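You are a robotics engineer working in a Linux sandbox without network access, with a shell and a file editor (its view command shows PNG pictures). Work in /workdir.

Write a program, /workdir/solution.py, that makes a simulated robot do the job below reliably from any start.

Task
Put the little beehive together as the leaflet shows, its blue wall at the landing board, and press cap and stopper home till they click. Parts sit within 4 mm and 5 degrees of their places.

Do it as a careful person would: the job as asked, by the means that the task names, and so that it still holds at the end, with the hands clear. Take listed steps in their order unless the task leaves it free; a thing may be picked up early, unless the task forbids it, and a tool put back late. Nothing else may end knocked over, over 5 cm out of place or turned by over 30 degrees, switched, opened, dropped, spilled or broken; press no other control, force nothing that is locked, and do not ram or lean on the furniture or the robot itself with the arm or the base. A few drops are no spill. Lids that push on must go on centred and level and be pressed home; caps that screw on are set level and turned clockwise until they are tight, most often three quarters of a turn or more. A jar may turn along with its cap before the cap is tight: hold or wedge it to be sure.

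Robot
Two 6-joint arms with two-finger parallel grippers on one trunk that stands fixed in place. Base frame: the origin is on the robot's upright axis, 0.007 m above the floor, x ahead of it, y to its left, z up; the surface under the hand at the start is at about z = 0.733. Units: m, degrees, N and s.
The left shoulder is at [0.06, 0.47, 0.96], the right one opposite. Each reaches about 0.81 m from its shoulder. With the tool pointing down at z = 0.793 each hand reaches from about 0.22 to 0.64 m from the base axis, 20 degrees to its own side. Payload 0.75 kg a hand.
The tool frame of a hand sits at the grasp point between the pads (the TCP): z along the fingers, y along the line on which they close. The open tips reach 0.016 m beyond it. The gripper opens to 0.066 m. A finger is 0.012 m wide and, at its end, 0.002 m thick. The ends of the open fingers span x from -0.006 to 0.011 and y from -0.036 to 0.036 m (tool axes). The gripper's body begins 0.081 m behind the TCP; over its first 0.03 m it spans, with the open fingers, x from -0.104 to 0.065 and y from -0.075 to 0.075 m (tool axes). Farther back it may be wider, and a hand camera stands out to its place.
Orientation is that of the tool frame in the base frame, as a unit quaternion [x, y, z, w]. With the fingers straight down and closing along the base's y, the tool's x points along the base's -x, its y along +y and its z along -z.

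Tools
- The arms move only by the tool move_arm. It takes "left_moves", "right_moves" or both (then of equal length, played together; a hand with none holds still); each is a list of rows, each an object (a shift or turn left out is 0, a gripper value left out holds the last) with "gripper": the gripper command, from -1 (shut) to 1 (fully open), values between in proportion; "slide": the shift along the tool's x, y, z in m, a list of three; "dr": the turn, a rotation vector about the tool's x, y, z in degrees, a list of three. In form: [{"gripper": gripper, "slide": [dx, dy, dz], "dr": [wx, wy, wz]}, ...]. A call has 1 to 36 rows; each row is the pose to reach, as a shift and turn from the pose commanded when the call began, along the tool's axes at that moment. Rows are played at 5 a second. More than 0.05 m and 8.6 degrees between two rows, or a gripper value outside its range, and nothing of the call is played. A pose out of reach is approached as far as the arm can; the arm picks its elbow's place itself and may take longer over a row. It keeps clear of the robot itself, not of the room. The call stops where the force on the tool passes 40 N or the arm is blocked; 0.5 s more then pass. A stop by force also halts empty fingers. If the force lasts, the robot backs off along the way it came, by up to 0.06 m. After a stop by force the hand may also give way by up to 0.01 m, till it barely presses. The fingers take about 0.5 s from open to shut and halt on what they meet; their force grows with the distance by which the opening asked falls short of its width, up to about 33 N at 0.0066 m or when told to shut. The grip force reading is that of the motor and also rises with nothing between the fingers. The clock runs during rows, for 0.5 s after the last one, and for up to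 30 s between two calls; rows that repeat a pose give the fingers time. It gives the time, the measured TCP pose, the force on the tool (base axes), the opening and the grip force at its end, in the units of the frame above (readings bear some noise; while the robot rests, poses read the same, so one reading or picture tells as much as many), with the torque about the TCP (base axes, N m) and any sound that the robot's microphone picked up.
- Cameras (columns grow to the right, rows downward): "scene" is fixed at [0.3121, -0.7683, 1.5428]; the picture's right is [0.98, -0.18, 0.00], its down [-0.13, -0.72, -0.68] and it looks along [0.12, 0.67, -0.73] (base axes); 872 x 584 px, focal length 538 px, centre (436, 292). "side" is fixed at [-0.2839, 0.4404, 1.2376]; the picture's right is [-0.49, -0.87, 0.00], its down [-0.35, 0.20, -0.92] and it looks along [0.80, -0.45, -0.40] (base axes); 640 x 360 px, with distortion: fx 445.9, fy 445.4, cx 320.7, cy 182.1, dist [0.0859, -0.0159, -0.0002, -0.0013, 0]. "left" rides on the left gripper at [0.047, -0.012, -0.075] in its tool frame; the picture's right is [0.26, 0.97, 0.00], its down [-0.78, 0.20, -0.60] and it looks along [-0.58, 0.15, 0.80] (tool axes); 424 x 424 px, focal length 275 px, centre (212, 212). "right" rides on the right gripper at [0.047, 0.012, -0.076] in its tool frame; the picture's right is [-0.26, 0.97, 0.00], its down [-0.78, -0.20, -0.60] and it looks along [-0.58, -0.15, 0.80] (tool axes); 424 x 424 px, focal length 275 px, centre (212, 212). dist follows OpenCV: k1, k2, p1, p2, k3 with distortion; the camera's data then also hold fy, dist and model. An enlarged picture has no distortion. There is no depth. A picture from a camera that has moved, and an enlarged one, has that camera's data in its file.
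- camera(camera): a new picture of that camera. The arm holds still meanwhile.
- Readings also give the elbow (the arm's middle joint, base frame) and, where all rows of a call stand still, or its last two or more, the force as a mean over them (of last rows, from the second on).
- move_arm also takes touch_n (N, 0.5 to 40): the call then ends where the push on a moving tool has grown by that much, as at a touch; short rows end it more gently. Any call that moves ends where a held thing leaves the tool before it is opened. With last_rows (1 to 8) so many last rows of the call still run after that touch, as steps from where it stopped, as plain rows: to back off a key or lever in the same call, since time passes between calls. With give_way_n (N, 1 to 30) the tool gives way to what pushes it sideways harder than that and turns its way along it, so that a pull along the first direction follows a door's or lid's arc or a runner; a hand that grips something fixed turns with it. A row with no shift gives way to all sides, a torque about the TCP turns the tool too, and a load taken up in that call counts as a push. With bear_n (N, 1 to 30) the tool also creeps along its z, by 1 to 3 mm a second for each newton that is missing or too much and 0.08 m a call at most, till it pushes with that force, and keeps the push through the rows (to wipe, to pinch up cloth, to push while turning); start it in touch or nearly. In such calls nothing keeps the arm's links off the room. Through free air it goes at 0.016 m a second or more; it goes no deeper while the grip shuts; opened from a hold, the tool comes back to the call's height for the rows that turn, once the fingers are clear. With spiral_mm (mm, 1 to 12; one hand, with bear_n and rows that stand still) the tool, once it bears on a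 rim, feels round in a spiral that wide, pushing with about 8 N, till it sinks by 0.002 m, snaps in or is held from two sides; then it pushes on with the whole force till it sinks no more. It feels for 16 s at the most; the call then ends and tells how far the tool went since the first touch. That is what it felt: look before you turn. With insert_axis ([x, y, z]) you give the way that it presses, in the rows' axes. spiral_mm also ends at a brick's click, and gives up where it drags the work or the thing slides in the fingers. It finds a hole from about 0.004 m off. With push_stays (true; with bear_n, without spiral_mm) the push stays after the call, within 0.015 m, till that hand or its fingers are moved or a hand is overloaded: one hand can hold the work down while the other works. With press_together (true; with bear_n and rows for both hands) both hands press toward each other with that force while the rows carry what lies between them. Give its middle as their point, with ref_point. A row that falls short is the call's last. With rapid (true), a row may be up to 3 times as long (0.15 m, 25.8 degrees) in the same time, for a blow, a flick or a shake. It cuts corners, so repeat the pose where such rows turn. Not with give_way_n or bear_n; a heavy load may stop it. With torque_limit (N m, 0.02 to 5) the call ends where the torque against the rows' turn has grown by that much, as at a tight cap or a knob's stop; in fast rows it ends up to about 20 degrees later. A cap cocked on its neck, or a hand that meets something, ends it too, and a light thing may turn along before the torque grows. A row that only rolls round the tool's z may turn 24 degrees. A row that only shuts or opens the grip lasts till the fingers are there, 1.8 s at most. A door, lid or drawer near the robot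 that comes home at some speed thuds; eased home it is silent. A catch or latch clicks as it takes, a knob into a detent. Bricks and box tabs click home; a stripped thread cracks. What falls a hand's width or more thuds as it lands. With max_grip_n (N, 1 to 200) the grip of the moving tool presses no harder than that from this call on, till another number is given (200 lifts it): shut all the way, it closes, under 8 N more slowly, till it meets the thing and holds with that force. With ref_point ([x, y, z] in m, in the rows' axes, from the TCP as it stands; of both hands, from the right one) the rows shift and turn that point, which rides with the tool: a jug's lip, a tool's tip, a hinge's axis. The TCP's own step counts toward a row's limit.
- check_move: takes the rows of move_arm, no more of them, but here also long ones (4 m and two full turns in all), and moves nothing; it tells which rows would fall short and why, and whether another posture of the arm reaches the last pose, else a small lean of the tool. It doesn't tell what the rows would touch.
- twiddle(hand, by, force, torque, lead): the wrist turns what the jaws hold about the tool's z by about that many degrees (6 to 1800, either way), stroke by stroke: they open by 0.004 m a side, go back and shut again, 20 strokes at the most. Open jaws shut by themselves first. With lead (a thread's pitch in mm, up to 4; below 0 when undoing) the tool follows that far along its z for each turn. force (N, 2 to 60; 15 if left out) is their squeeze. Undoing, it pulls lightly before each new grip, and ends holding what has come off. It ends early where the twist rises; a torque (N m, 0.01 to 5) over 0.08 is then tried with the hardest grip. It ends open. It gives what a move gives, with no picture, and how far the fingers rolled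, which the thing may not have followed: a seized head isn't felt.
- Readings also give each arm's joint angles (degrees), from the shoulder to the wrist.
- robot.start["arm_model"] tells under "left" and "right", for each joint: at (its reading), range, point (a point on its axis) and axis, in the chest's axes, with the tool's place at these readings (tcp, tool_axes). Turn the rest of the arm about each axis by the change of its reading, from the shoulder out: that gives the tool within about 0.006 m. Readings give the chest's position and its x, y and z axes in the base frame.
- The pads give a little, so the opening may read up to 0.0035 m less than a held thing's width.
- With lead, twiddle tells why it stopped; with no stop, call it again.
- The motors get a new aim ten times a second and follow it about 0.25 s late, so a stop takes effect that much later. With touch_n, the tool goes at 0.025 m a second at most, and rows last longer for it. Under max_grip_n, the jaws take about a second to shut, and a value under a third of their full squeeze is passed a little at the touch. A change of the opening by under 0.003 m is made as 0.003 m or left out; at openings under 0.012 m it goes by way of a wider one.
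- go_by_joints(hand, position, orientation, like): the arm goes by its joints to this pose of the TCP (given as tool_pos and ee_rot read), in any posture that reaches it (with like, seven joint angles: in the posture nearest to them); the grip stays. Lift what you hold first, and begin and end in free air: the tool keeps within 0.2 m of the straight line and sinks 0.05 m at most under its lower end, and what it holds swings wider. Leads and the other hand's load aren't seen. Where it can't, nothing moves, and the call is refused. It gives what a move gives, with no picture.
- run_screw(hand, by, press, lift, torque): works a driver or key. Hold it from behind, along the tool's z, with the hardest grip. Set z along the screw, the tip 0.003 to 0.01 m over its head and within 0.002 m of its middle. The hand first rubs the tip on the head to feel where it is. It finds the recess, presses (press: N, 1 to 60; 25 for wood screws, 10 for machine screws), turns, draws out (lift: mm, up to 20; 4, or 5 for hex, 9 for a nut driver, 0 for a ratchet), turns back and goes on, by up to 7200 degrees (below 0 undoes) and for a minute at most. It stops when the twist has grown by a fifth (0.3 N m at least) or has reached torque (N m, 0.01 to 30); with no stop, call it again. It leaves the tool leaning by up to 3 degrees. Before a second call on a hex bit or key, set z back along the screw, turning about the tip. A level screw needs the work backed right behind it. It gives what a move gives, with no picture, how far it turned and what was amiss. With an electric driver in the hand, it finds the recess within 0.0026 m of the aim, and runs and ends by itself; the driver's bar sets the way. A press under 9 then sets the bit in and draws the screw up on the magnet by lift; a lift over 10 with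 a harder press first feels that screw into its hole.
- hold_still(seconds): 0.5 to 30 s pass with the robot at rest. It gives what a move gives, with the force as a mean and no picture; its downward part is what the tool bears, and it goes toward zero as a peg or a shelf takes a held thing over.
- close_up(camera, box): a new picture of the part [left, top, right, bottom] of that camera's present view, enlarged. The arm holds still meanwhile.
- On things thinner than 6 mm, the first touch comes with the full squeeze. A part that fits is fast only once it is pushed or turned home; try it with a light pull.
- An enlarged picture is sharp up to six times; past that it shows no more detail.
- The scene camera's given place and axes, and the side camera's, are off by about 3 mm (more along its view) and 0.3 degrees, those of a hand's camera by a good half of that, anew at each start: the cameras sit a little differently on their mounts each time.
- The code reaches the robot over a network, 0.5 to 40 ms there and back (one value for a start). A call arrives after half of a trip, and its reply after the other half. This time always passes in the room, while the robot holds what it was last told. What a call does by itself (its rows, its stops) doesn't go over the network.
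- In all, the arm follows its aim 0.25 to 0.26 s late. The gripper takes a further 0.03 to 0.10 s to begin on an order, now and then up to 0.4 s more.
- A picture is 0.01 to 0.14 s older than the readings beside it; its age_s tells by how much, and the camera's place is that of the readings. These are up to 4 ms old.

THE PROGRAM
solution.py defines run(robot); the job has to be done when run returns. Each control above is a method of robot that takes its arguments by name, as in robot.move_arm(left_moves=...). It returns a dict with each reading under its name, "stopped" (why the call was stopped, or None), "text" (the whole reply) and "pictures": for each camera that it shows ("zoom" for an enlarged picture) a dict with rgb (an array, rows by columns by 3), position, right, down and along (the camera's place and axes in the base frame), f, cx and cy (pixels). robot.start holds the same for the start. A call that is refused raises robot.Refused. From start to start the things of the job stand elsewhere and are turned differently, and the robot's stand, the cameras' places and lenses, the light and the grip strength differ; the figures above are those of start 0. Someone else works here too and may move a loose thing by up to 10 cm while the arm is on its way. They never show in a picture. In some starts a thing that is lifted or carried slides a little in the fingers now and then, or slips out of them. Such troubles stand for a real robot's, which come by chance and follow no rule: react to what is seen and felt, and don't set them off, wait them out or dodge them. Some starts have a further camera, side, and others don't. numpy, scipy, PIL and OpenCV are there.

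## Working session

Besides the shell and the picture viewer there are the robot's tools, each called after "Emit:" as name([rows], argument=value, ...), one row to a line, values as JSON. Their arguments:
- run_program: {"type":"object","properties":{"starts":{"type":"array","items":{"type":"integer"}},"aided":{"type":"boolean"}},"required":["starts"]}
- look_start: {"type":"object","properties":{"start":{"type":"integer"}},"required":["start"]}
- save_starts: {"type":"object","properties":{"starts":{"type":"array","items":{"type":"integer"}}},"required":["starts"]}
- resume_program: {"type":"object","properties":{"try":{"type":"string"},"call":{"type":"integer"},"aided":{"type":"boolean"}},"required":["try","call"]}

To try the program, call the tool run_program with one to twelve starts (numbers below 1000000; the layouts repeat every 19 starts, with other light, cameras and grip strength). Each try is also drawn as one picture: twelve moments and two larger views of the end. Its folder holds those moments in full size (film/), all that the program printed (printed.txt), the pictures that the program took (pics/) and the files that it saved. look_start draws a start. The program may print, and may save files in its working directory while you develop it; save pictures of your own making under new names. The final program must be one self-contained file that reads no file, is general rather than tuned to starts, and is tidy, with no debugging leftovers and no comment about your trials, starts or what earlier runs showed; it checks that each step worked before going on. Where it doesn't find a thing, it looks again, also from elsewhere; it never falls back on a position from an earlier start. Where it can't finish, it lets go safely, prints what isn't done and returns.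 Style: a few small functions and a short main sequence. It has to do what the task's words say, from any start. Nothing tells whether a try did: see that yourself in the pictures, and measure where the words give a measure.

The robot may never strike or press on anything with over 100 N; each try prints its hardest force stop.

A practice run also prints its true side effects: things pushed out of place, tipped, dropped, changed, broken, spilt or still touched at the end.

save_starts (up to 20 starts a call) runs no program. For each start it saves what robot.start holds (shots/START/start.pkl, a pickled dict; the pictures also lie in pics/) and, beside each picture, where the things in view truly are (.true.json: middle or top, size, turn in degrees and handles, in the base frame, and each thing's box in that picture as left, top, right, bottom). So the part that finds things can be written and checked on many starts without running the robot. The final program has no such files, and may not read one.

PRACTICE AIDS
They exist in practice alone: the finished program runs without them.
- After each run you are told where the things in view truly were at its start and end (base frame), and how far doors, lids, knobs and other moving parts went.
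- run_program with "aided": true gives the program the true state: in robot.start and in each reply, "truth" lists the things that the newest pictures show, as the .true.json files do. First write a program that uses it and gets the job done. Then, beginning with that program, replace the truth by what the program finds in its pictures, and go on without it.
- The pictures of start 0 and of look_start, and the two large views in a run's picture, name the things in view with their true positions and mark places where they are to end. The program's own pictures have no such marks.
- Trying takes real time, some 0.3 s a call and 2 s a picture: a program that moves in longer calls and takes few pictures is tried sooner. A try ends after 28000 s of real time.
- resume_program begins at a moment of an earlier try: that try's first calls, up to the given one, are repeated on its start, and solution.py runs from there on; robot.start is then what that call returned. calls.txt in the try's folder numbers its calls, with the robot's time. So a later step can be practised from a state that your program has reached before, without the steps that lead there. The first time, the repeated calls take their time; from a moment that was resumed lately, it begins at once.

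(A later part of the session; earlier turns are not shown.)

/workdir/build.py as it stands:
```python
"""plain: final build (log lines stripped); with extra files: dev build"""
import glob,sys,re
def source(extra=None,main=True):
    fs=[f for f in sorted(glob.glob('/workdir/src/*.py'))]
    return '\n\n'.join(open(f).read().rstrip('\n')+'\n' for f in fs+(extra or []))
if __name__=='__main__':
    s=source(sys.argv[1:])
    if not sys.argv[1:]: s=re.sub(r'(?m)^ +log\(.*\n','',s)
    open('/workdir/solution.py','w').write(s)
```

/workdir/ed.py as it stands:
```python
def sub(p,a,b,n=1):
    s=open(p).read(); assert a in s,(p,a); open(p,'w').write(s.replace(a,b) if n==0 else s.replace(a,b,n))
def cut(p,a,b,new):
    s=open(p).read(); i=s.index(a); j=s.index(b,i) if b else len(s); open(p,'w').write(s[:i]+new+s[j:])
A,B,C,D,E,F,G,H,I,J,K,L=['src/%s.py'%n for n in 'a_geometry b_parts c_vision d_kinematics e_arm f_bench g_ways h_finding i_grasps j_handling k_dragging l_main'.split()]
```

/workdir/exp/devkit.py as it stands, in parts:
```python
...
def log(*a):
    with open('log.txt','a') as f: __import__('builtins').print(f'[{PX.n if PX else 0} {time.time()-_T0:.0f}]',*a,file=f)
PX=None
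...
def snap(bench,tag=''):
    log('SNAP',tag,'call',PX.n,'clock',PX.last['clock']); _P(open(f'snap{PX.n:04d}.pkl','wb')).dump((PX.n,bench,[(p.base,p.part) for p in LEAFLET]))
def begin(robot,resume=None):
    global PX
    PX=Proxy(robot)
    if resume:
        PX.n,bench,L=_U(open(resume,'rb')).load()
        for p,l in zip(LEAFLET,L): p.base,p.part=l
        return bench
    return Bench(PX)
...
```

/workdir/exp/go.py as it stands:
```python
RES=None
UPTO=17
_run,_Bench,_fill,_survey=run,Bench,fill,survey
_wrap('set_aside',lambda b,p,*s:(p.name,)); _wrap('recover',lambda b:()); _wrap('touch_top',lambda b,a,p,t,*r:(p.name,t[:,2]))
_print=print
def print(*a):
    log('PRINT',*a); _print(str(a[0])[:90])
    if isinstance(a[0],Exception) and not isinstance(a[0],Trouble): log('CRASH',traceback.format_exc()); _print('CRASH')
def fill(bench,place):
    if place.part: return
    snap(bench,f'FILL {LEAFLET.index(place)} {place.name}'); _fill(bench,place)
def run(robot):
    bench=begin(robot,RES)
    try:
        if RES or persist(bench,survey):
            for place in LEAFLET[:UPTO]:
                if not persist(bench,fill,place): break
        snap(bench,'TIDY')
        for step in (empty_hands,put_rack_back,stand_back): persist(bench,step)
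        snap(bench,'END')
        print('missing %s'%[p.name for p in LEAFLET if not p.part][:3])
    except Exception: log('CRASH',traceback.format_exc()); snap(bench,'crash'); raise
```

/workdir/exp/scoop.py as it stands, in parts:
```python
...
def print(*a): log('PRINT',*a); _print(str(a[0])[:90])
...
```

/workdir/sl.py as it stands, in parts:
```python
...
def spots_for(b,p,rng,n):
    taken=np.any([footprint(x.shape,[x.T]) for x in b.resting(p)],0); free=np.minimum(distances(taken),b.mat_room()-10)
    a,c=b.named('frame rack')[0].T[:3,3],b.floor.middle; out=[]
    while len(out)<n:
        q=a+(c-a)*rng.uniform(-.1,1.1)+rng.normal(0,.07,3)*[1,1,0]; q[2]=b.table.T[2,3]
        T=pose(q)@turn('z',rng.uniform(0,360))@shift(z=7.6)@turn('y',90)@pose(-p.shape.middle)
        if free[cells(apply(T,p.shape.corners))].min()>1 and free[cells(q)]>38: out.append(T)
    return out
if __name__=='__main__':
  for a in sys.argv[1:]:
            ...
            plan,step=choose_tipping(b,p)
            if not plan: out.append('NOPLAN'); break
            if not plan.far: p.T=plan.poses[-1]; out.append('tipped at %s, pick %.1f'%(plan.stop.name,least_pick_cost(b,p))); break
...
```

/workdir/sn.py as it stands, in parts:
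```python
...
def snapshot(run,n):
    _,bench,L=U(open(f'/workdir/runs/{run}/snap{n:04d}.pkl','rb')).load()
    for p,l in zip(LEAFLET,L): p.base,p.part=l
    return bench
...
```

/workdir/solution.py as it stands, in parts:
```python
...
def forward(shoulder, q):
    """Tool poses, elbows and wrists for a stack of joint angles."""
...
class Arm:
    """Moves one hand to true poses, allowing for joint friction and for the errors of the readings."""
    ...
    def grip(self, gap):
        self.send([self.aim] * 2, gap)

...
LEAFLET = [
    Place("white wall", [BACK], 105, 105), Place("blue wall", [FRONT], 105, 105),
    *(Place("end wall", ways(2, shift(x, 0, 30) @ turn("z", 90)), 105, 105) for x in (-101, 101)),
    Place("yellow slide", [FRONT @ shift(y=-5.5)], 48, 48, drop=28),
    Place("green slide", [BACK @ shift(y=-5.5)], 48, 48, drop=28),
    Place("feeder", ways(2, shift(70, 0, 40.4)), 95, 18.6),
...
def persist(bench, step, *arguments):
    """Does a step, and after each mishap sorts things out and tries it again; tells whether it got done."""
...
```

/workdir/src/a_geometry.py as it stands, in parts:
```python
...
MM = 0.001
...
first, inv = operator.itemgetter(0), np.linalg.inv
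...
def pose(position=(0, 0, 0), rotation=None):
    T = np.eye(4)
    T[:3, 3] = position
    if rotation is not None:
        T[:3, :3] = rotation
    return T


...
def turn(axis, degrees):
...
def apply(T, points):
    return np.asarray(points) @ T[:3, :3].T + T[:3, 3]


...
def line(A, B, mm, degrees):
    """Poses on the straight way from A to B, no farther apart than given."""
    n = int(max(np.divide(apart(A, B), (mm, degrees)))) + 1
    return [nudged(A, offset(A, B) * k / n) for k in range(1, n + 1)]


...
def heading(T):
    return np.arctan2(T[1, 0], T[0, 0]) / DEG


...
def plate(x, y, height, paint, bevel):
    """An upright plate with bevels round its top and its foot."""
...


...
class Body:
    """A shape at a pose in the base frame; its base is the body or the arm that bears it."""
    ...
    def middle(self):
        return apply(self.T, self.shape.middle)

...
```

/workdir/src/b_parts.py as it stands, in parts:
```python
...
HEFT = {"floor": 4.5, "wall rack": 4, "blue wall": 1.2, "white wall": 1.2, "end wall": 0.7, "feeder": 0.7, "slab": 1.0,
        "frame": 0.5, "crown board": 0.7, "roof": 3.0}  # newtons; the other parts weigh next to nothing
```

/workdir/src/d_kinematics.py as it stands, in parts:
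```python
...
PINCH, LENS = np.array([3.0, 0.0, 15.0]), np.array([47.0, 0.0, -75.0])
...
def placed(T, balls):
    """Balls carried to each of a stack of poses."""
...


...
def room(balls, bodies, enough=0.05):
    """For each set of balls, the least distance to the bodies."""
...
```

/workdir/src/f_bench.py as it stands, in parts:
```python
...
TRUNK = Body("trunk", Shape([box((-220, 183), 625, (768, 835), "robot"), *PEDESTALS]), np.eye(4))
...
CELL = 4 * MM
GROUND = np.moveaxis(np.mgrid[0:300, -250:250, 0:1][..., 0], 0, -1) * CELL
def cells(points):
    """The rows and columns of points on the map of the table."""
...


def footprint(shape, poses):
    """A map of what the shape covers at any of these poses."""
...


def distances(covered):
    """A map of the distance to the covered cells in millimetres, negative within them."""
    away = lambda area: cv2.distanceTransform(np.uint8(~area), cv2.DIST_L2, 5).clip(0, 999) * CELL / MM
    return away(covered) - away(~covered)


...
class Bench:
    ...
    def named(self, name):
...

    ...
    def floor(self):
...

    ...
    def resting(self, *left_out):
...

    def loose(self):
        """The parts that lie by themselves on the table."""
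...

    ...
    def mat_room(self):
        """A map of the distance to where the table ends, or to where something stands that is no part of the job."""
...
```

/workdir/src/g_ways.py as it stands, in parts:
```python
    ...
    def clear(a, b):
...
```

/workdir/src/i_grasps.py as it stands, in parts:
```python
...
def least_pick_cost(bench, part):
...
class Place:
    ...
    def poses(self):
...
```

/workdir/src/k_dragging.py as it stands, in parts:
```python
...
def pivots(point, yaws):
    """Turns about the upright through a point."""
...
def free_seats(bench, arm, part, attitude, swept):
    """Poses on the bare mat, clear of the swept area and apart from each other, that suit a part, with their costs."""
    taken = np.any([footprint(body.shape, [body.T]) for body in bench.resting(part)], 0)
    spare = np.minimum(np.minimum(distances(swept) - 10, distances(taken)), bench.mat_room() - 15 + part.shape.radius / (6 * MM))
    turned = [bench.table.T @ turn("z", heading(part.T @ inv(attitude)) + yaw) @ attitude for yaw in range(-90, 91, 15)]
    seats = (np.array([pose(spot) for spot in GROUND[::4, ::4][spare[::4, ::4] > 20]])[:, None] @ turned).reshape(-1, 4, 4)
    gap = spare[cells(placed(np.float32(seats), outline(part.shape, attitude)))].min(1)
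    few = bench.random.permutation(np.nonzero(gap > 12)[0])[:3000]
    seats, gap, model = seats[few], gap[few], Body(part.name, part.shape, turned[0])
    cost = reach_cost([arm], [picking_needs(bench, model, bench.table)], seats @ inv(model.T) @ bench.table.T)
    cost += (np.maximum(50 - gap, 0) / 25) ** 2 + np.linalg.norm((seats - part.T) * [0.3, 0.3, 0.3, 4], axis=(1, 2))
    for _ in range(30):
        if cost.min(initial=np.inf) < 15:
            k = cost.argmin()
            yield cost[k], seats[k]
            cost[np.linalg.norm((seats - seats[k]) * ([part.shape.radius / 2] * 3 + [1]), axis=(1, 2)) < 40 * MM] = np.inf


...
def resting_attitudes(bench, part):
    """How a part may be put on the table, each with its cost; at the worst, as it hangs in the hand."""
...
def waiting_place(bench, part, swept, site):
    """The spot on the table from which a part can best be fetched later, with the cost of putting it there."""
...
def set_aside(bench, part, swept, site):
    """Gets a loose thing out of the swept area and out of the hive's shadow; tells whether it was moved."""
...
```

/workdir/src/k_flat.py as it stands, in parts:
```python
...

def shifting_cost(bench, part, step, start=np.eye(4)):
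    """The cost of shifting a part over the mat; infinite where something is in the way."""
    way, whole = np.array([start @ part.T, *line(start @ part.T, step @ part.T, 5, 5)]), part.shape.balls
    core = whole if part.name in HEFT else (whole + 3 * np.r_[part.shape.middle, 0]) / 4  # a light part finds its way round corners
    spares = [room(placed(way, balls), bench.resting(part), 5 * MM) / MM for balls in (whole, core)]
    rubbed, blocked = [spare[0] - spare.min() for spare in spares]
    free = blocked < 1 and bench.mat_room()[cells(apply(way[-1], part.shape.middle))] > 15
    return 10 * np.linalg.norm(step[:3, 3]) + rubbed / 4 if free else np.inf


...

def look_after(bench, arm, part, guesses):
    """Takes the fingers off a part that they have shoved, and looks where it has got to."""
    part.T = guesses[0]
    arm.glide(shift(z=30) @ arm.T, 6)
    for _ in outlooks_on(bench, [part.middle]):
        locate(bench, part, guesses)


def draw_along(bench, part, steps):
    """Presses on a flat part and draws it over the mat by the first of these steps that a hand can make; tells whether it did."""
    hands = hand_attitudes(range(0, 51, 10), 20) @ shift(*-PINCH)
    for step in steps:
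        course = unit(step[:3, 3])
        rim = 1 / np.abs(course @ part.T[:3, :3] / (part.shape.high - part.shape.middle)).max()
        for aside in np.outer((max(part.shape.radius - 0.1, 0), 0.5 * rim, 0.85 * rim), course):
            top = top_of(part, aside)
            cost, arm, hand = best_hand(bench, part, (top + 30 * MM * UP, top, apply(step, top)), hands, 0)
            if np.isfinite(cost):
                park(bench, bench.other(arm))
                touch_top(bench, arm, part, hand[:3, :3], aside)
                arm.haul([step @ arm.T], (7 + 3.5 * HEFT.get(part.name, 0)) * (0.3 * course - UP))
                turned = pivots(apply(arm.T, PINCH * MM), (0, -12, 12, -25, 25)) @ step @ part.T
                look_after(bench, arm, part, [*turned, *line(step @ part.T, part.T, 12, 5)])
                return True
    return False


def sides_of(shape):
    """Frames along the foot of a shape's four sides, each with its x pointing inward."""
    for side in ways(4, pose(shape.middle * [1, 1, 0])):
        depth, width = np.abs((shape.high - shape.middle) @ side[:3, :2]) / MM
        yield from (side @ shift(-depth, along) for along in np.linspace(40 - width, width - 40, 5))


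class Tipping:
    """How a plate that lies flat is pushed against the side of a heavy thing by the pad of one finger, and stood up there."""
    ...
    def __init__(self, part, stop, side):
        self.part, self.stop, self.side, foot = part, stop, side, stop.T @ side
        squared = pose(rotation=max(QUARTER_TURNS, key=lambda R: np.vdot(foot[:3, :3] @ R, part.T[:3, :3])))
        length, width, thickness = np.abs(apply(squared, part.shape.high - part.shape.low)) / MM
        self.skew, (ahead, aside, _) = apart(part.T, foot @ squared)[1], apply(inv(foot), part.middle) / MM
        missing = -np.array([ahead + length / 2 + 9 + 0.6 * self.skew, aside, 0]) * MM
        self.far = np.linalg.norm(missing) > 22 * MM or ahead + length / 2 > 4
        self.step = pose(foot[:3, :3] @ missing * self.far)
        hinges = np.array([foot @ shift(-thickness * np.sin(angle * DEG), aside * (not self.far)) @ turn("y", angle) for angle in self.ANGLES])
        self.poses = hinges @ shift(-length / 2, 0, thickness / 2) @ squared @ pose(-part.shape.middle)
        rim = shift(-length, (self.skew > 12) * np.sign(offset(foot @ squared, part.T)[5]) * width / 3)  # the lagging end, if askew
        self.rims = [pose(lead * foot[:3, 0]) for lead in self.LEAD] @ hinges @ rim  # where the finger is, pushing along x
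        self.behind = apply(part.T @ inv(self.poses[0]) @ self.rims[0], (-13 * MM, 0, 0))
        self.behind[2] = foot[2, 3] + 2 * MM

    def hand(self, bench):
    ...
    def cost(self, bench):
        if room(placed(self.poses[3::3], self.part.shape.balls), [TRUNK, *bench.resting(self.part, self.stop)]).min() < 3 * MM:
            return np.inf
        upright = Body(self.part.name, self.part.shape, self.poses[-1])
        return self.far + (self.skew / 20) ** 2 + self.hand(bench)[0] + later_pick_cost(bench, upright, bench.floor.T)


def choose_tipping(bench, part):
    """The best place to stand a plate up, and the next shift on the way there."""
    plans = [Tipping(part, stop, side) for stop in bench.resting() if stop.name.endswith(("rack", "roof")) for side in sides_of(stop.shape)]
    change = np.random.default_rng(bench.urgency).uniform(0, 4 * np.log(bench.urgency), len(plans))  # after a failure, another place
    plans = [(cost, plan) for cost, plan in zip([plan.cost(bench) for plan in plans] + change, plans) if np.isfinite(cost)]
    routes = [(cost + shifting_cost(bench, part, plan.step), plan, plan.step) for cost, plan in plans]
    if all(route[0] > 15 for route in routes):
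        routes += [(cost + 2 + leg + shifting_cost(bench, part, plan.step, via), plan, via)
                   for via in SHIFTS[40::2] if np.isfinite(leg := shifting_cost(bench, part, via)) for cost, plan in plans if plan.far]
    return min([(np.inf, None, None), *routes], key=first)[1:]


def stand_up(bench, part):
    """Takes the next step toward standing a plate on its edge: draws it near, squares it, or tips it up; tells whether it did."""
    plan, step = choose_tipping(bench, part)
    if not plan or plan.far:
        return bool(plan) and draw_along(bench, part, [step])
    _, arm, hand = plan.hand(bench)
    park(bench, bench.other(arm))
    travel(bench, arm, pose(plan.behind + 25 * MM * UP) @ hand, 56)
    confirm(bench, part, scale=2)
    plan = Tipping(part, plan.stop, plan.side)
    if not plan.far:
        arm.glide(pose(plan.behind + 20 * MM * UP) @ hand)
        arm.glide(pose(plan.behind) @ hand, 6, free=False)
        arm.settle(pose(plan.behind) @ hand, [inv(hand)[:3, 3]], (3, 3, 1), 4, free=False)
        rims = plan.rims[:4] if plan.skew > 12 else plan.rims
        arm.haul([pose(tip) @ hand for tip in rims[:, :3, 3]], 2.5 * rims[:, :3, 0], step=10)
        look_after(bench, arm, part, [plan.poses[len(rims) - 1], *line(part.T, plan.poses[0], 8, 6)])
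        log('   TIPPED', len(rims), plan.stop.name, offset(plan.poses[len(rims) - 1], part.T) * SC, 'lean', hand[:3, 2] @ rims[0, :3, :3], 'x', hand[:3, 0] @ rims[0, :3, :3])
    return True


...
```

```bash
cd /workdir && export OMP_NUM_THREADS=1 OPENBLAS_NUM_THREADS=1 && cp old/src_ctx19/k_flat.py src/k_flat.py && cat > /tmp/e.py <<'E'
from ed import *
p='src/k_flat.py'
sub(p,'stop.name.endswith(("rack", "roof"))','stop.name.endswith(("rack", "roof", "holder"))')
sub(p,'np.linspace(40 - width, width - 40, 5))','np.unique(np.linspace(-1, 1, 7) * max(width - 30, 0)))')
sub(p,'''        if room(placed(self.poses[3::3], self.part.shape.balls), [TRUNK, *bench.resting(self.part, self.stop)]).min() < 3 * MM:
            return np.inf
        upright = Body(self.part.name, self.part.shape, self.poses[-1])
        return self.far + (self.skew / 20) ** 2 + self.hand(bench)[0] + later''','''        spare = room(placed(self.poses[3::3], self.part.shape.balls), [TRUNK, *bench.resting(self.part, self.stop)]).min()
        if spare < 3 * MM or bench.mat_room()[cells(apply(self.step, self.part.middle))] < 15 or not np.isfinite(cost := self.hand(bench)[0]):
            return np.inf
        upright = Body(self.part.name, self.part.shape, self.poses[-1])
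        return self.far + (self.skew / 20) ** 2 + cost + later''')
sub('sl.py','''free[cells(q)]>38:''','''free[cells(q)]>38 and min(np.linalg.norm((q-a.shoulder)[:2]) for a in b.arms)<.69:''')
sub('sl.py',"a,c=b.named","a0,c=b.named"); sub('sl.py',"q=a+(c-a)*","q=a0+(c-a0)*")
sub('sl.py',"out.append('NOPLAN')","out.append('NOPLAN %s'%sorted({s.name[:5] for s in b.resting() if s.name.endswith(('rack','roof','holder')) for d in sides_of(s.shape) if np.isfinite(Tipping(p,s,d).cost(b))}))")
E
PYTHONPATH=$PYTHONPATH:/workdir python3 /tmp/e.py; echo 068_start198:1038 069_start185:1104 069_start192:739 069_start195:852 069_start199:839 069_start200:833 069_start201:1108 > v/slabs.txt; timeout 570 python3 sl.py $(cat v/slabs.txt)
```

```text
068_start198 [486.7 -15.5] ['draw 117', 'tipped at wall rack, pick 0.8'] cpu 6
068_start198 [ 681.8 -273.5] ['draw 310', 'tipped at holder, pick 0.0'] cpu 6
068_start198 [ 580.9 -214.6] ['draw 208', 'tipped at holder, pick 0.0'] cpu 6
069_start185 [ 514.2 -116.8] ['draw 114', 'tipped at frame rack, pick 0.4'] cpu 4
069_start185 [ 660.6 -203.2] ['NOHAND'] cpu 2
069_start185 [ 536.6 -105.7] ['draw 108', 'tipped at frame rack, pick 0.4'] cpu 4
069_start192 [ 409.4 -221.2] ["NOPLAN ['frame', 'roof', 'wall ']"] cpu 7
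069_start192 [ 394.8 -269.2] ["NOPLAN ['frame', 'roof', 'wall ']"] cpu 7
069_start192 [ 416.1 -177.6] ["NOPLAN ['frame', 'roof', 'wall ']"] cpu 7
069_start195 [451.3  15. ] ['draw 323', 'tipped at wall rack, pick 0.0'] cpu 6
069_start195 [579.4  45.6] ['NOHAND'] cpu 3
069_start195 [ 622.1 -172.9] ['draw 171', 'tipped at roof, pick 0.0'] cpu 5
069_start199 [ 516.7 -144.5] ['draw 87', 'tipped at wall rack, pick 0.4'] cpu 7
069_start199 [ 455.2 -155.7] ['draw 50', 'tipped at holder, pick 0.0'] cpu 7
069_start199 [ 467.7 -209.8] ['draw 95', 'tipped at holder, pick 0.0'] cpu 7
069_start200 [468.  -68.6] ["NOPLAN ['frame', 'roof', 'wall ']"] cpu 6
069_start200 [482.2 -70.7] ["NOPLAN ['frame', 'roof', 'wall ']"] cpu 6
069_start200 [508.8 -57.2] ["NOPLAN ['frame', 'roof', 'wall ']"] cpu 6
069_start201 [ 390.8 -133. ] ["NOPLAN ['frame', 'holde', 'roof', 'wall ']"] cpu 6
069_start201 [ 547.  -239.6] ['draw 29', 'tipped at wall rack, pick 0.1'] cpu 6
069_start201 [ 455.1 -130.2] ["NOPLAN ['frame', 'holde', 'roof', 'wall ']"] cpu 5
```

```bash
cd /workdir && export OMP_NUM_THREADS=1 OPENBLAS_NUM_THREADS=1 && sed -n 1,16p src/f_bench.py; grep -n "np.any(\[footprint" src/*.py; grep -n "def heading" -A3 src/a_geometry.py; grep -n "self.radius" src/*.py; cat > /tmp/e.py <<'E'
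from ed import *
import re
p='src/k_flat.py'; s=open(p).read()
a=s.index('def choose_tipping'); b=s.index('    _, arm, hand = plan.hand(bench)')
s=s[:a]+'''def drawing_costs(bench, plate):
    """A map of what it costs to draw a plate to each spot, round the things on the table and within reach."""
    spare = lambda bodies: distances(footprints(bodies)) - 0.7 * plate.shape.radius / MM
    reach = np.min([np.linalg.norm((GROUND - arm.shoulder)[..., :2], axis=2) for arm in bench.arms], 0)
    toll = CELL * (np.interp(spare(bench.resting(plate, *trifles(bench))), (-20, -2, 3, 20), (9000, 900, 40, 10))
                   + np.interp(spare(trifles(bench)), (0, 20), (40, 0)) + np.interp(reach, (0.62, 0.69, 0.72), (0, 30, 3000))
                   + np.interp(bench.mat_room(), (10, 30), (9000, 0)))
    costs = np.full_like(toll, 1e4)
    costs[cells(plate.middle)] = 0
    for _ in range(250):
        straight, slanted = [cv2.erode(costs, cv2.getStructuringElement(form, (3, 3))) for form in (cv2.MORPH_CROSS, cv2.MORPH_RECT)]
        costs = np.min([costs, straight + toll, slanted + 1.41 * toll], 0)
    return costs


def steps_toward(costs, plate, goal):
    """The shifts that take a plate to the spots along its cheapest way, the farthest first."""
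    way = [np.array(cells(goal))]
    while costs[tuple(way[-1])] > 0:
        way.append(min(way[-1] + list(itertools.product((-1, 0, 1), repeat=2)), key=lambda cell: costs[tuple(cell)]))
    return [pose((GROUND[tuple(cell)] - plate.middle) * [1, 1, 0]) for cell in way[:-2:4]]


def choose_tipping(bench, part):
    """The best place to stand a plate up, and the shifts that lead there."""
    stops, costs = [body for body in bench.resting() if body.name.endswith(("rack", "roof", "holder"))], drawing_costs(bench, part)
    plans = [Tipping(part, stop, side) for stop in stops for side in sides_of(stop.shape)]
    change = np.random.default_rng(bench.urgency).uniform(0, 4 * np.log(bench.urgency), len(plans))  # after a failure, another place
    least, best = 150, None
    for cost, plan in sorted(zip([costs[cells(plan.spot)] for plan in plans] + change, plans), key=first):
        if cost < least:
            least, best = min((least, best), (cost + plan.cost(bench), plan), key=first)
    return best, steps_toward(costs, part, best.spot) if best else []


def draw_near(bench, part, steps):
    """Clears the way, and draws a plate as far along it as it goes in a straight line; tells whether it did."""
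    swept = footprint(part.shape, [step @ part.T for step in steps])
    for trifle in trifles(bench):
        if (swept & footprints([trifle])).any():
            set_aside(bench, trifle, distances(swept) < 40, bench.floor.T)
    return draw_along(bench, part, [step for step in steps if np.isfinite(shifting_cost(bench, part, step))] + steps[-3:])


def stand_up(bench, part):
    """Takes the next step toward standing a plate on its edge: draws it near, squares it, or tips it up; tells whether it did."""
    plan, steps = choose_tipping(bench, part)
    if not plan or plan.far:
        return draw_near(bench, part, steps)
'''+s[b:]
open(p,'w').write(s)
sub(p,'''def shifting_cost(bench, part, step, start=np.eye(4)):''','''def trifles(bench):
    return [part for part in bench.loose() if part.name not in HEFT]


def shifting_cost(bench, part, step):''')
sub(p,'[start @ part.T, *line(start @ part.T, step','[part.T, *line(part.T, step')
sub(p,'''        self.step = pose(foot[:3, :3] @ missing * self.far)
''','''        self.step = pose(foot[:3, :3] @ missing * self.far)
        self.spot = apply(self.step, part.middle)
''')
sub(p,' or bench.mat_room()[cells(apply(self.step, self.part.middle))] < 15','')
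sub(p,'''                turned = pivots(apply(arm.T, PINCH * MM), (0, -12, 12, -25, 25)) @ step @ part.T
                look_after(bench, arm, part, [*turned, *line(step @ part.T, part.T, 12, 5)])''','''                turned = pivots(apply(arm.T, PINCH * MM), (0, -12, 12, -25, 25)) @ step @ settled(bench, part)
                look_after(bench, arm, part, [*turned, *line(step @ part.T, part.T, 12, 5)])''')
sub(p,'''def look_after(''','''def settled(bench, part):
    """The pose that a part would have on the bare mat."""
    attitude = resting_attitudes(bench, part)[0][0]
    return pose(part.middle * [1, 1, 0]) @ bench.table.T @ turn("z", heading(part.T @ inv(attitude))) @ attitude


def look_after(''')
sub('src/f_bench.py','''def distances(covered):''','''def footprints(bodies):
    return np.any([footprint(body.shape, [body.T]) for body in bodies], 0) | np.zeros(GROUND.shape[:2], bool)


def distances(covered):''')
sub('src/k_dragging.py','''    taken = np.any([footprint(body.shape, [body.T]) for body in bench.resting(part)], 0)
''','''    taken = footprints(bench.resting(part))
''')
s=open('sl.py').read(); a=s.index("if __name__")
s=s[:a]+'''OUT=[]
def fake_aside(b,p,swept,site):
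    c,pl=waiting_place(b,p,swept,site); OUT.append('aside %s %s'%(p.name,bool(pl)))
    if pl: p.T=pl.poses()[0]
G['draw_along']=fake_draw; G['set_aside']=fake_aside
def chain(b,p):
    t=time.process_time(); OUT.clear(); at=p.middle[:2]*1e3
    for k in range(8):
        plan,steps=choose_tipping(b,p); m=p.middle
        if not plan: OUT.append('NOPLAN'); break
        if not plan.far:
            c,arm,hand=plan.hand(b); p.T=plan.poses[-1]; OUT.append('tipped at %s by %s %s cost %.1f, pick %.1f'%(plan.stop.name,arm.side,hand[:3,2]@plan.rims[0,:3,:3],c,least_pick_cost(b,p))); break
        if not draw_near(b,p,steps): OUT.append('NOHAND'); break
        OUT.append('draw %.0f'%(np.linalg.norm(p.middle-m)*1e3))
    print(at,', '.join(OUT),'cpu %.0f'%(time.process_time()-t),flush=True)
if __name__=='__main__':
  for a in sys.argv[1:]:
    run,n=a.split(':')
    for j in range(3):
        b=snapshot(run,int(n)); p=b.named('slab')[0]; p.base=None; p.T=spots_for(b,p,np.random.default_rng(1),3)[j]; print(run[-3:],end=' '); chain(b,p)
'''
open('sl.py','w').write(s)
E
PYTHONPATH=$PYTHONPATH:/workdir python3 /tmp/e.py; timeout 570 python3 sl.py $(cat v/slabs.txt)
```

```text
# ---------------------------------------------------------------- what stands where

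PEDESTALS = [box((-40, 162), (400 * s, 540 * s), (835, 885), "robot") for s in (-1, 1)]
TRUNK = Body("trunk", Shape([box((-220, 183), 625, (768, 835), "robot"), *PEDESTALS]), np.eye(4))
TABLE = Shape([box((0, 1200), 1200, (-150, 0), "mat")])

CELL = 4 * MM
GROUND = np.moveaxis(np.mgrid[0:300, -250:250, 0:1][..., 0], 0, -1) * CELL


def cells(points):
    """The rows and columns of points on the map of the table."""
    index = np.rint((points[..., :2] - GROUND[0, 0, :2]) / CELL).astype(np.int32)
    return tuple(np.moveaxis(np.clip(index, 0, np.array(GROUND.shape[:2], np.int32) - 1), -1, 0))


src/k_dragging.py:312:    taken = np.any([footprint(body.shape, [body.T]) for body in bench.resting(part)], 0)
90:def heading(T):
91-    return np.arctan2(T[1, 0], T[0, 0]) / DEG
92-
93-
src/a_geometry.py:154:        self.middle, self.radius = (self.low + self.high) / 2, np.linalg.norm(self.high - self.low) / 2
198 [486.7 -15.5] draw 118, tipped at wall rack by right [ 0.5 -0.5 -0.7] cost 7.4, pick 0.8 cpu 1
198 [ 681.8 -273.5] draw 309, tipped at holder by left [ 0.   0.8 -0.6] cost 7.2, pick 0.0 cpu 1
198 [ 580.9 -214.6] draw 207, tipped at holder by left [ 0.   0.8 -0.6] cost 6.8, pick 0.0 cpu 1
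185 [ 514.2 -116.8] draw 113, tipped at frame rack by right [ 0.6 -0.1 -0.8] cost 5.8, pick 0.4 cpu 1
185 [ 660.6 -203.2] aside cage True, draw 209, tipped at wall rack by left [ 0.2 -0.6 -0.7] cost 8.5, pick 0.6 cpu 2
185 [ 536.6 -105.7] draw 107, tipped at frame rack by right [ 0.6 -0.2 -0.8] cost 6.3, pick 0.4 cpu 1
192 [ 409.4 -221.2] aside cage True, draw 75, draw 34, tipped at frame rack by right [ 0.3 -0.1 -1. ] cost 3.9, pick 0.0 cpu 3
192 [ 394.8 -269.2] aside cage True, draw 136, draw 38, tipped at frame rack by right [ 0.3 -0.  -1. ] cost 3.6, pick 0.0 cpu 3
192 [ 416.1 -177.6] aside cage True, draw 27, draw 34, tipped at frame rack by right [ 0.3 -0.1 -1. ] cost 4.3, pick 0.0 cpu 3
195 [451.3  15. ] draw 400, tipped at roof by right [ 0.2  0.5 -0.9] cost 4.8, pick 0.3 cpu 2
195 [579.4  45.6] draw 115, draw 23, NOHAND cpu 3
195 [ 622.1 -172.9] draw 171, tipped at roof by right [ 0.2  0.5 -0.9] cost 4.9, pick 0.0 cpu 2
199 [ 516.7 -144.5] draw 100, tipped at wall rack by right [ 0.4  0.1 -0.9] cost 6.1, pick 0.2 cpu 3
199 [ 455.2 -155.7] draw 47, tipped at holder by right [ 0.3 -0.1 -1. ] cost 3.5, pick 0.0 cpu 3
199 [ 467.7 -209.8] draw 95, tipped at holder by right [ 0.3 -0.1 -1. ] cost 3.4, pick 0.0 cpu 2
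200 [468.  -68.6] NOPLAN cpu 0
200 [482.2 -70.7] NOPLAN cpu 0
200 [508.8 -57.2] draw 37, draw 40, NOPLAN cpu 2
201 [ 390.8 -133. ] aside cap True, draw 64, tipped at holder by right [ 0.3 -0.1 -1. ] cost 2.9, pick 0.0 cpu 3
201 [ 547.  -239.6] draw 29, tipped at wall rack by right [ 0.4 -0.1 -0.9] cost 4.5, pick 0.1 cpu 2
201 [ 455.1 -130.2] aside cap True, draw 30, tipped at holder by right [ 0.3 -0.3 -0.9] cost 3.8, pick 0.0 cpu 3
```

```bash
cd /workdir && export OMP_NUM_THREADS=1 OPENBLAS_NUM_THREADS=1 && cat > exp/slabdrop.py <<'E'
class Dropped(BaseException): pass
ARMED=[0]; RNG=np.random.default_rng(0); _follow2=Arm.follow; B=[None]
def follow2(s,postures,gap=None,free=True):
    if ARMED[0] and free and s.held and s.held.name=='slab' and len(postures)>4:
        b=B[0]; P=np.array(postures); m=(forward(s.shoulder,P)[0]@inv(s.hold)@np.r_[s.held.shape.middle,1])[:,:3]
        ok=np.nonzero((b.mat_room()[cells(m)]>45)&(distances(footprints([b.floor]))[cells(m)]>25))[0]
        if len(ok) and RNG.random()<.7:
            k=RNG.choice(ok); _follow2(s,list(P[:k+1]),None,free); log('DROP at',m[k]*1e3); s.grip(30); ARMED[0]=0; raise Dropped()
    return _follow2(s,postures,gap,free)
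Arm.follow=follow2
_stand_up=stand_up
def stand_up(bench,part):
    snap(bench,'STAND'); log('   slab at',part.middle*1e3,'tilt %.0f'%np.degrees(np.arccos(abs(part.T[2,0]))),[(t['centre'],t['tilt']) for t in PX.last.get('truth') or [] if t['name']=='sugar slab']); return _stand_up(bench,part)
_draw_along=draw_along
def draw_along(bench,part,steps):
    m=part.middle; r=_draw_along(bench,part,steps); log('   DREW',r,len(steps),steps and steps[0][:2,3]*1e3,'went',(part.middle-m)*1e3); return r
def print(*a):
    log('PRINT',*a)
    if isinstance(a[0],Exception) and not isinstance(a[0],Trouble): log('CRASH',traceback.format_exc()); _print('CRASH')
def run(robot):
    global RNG
    bench=B[0]=begin(robot,RES); RNG=np.random.default_rng(int(abs(robot.start['left_tool_pos'][0])*1e4)); out=[]
    if RES or persist(bench,survey):
        if all(persist(bench,fill,place) for place in LEAFLET[:7]):
            for n in range(4):
                ARMED[0]=n<3
                try:
                    if n: bench.urgency=1; persist(bench,recover)
                    out.append('fitted' if persist(bench,fill,LEAFLET[7]) else 'FAILED'); break
                except Dropped: out.append('drop')
    snap(bench,'END'); _print(*out)
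E
python3 build.py exp/devkit.py exp/go.py exp/slabdrop.py && python3 -m pyflakes solution.py 2>/dev/null | head; cat mk; timeout 500 ./mk 2; python3 build.py exp/devkit.py exp/go.py exp/slabdrop.py
```

```text
#!/bin/bash
export OMP_NUM_THREADS=1 OPENBLAS_NUM_THREADS=1
python3 build.py exp/devkit.py exp/go.py
for n in "$@"; do python3 mock2.py $n 2>&1 | tail -8 & done; wait
missing []
```

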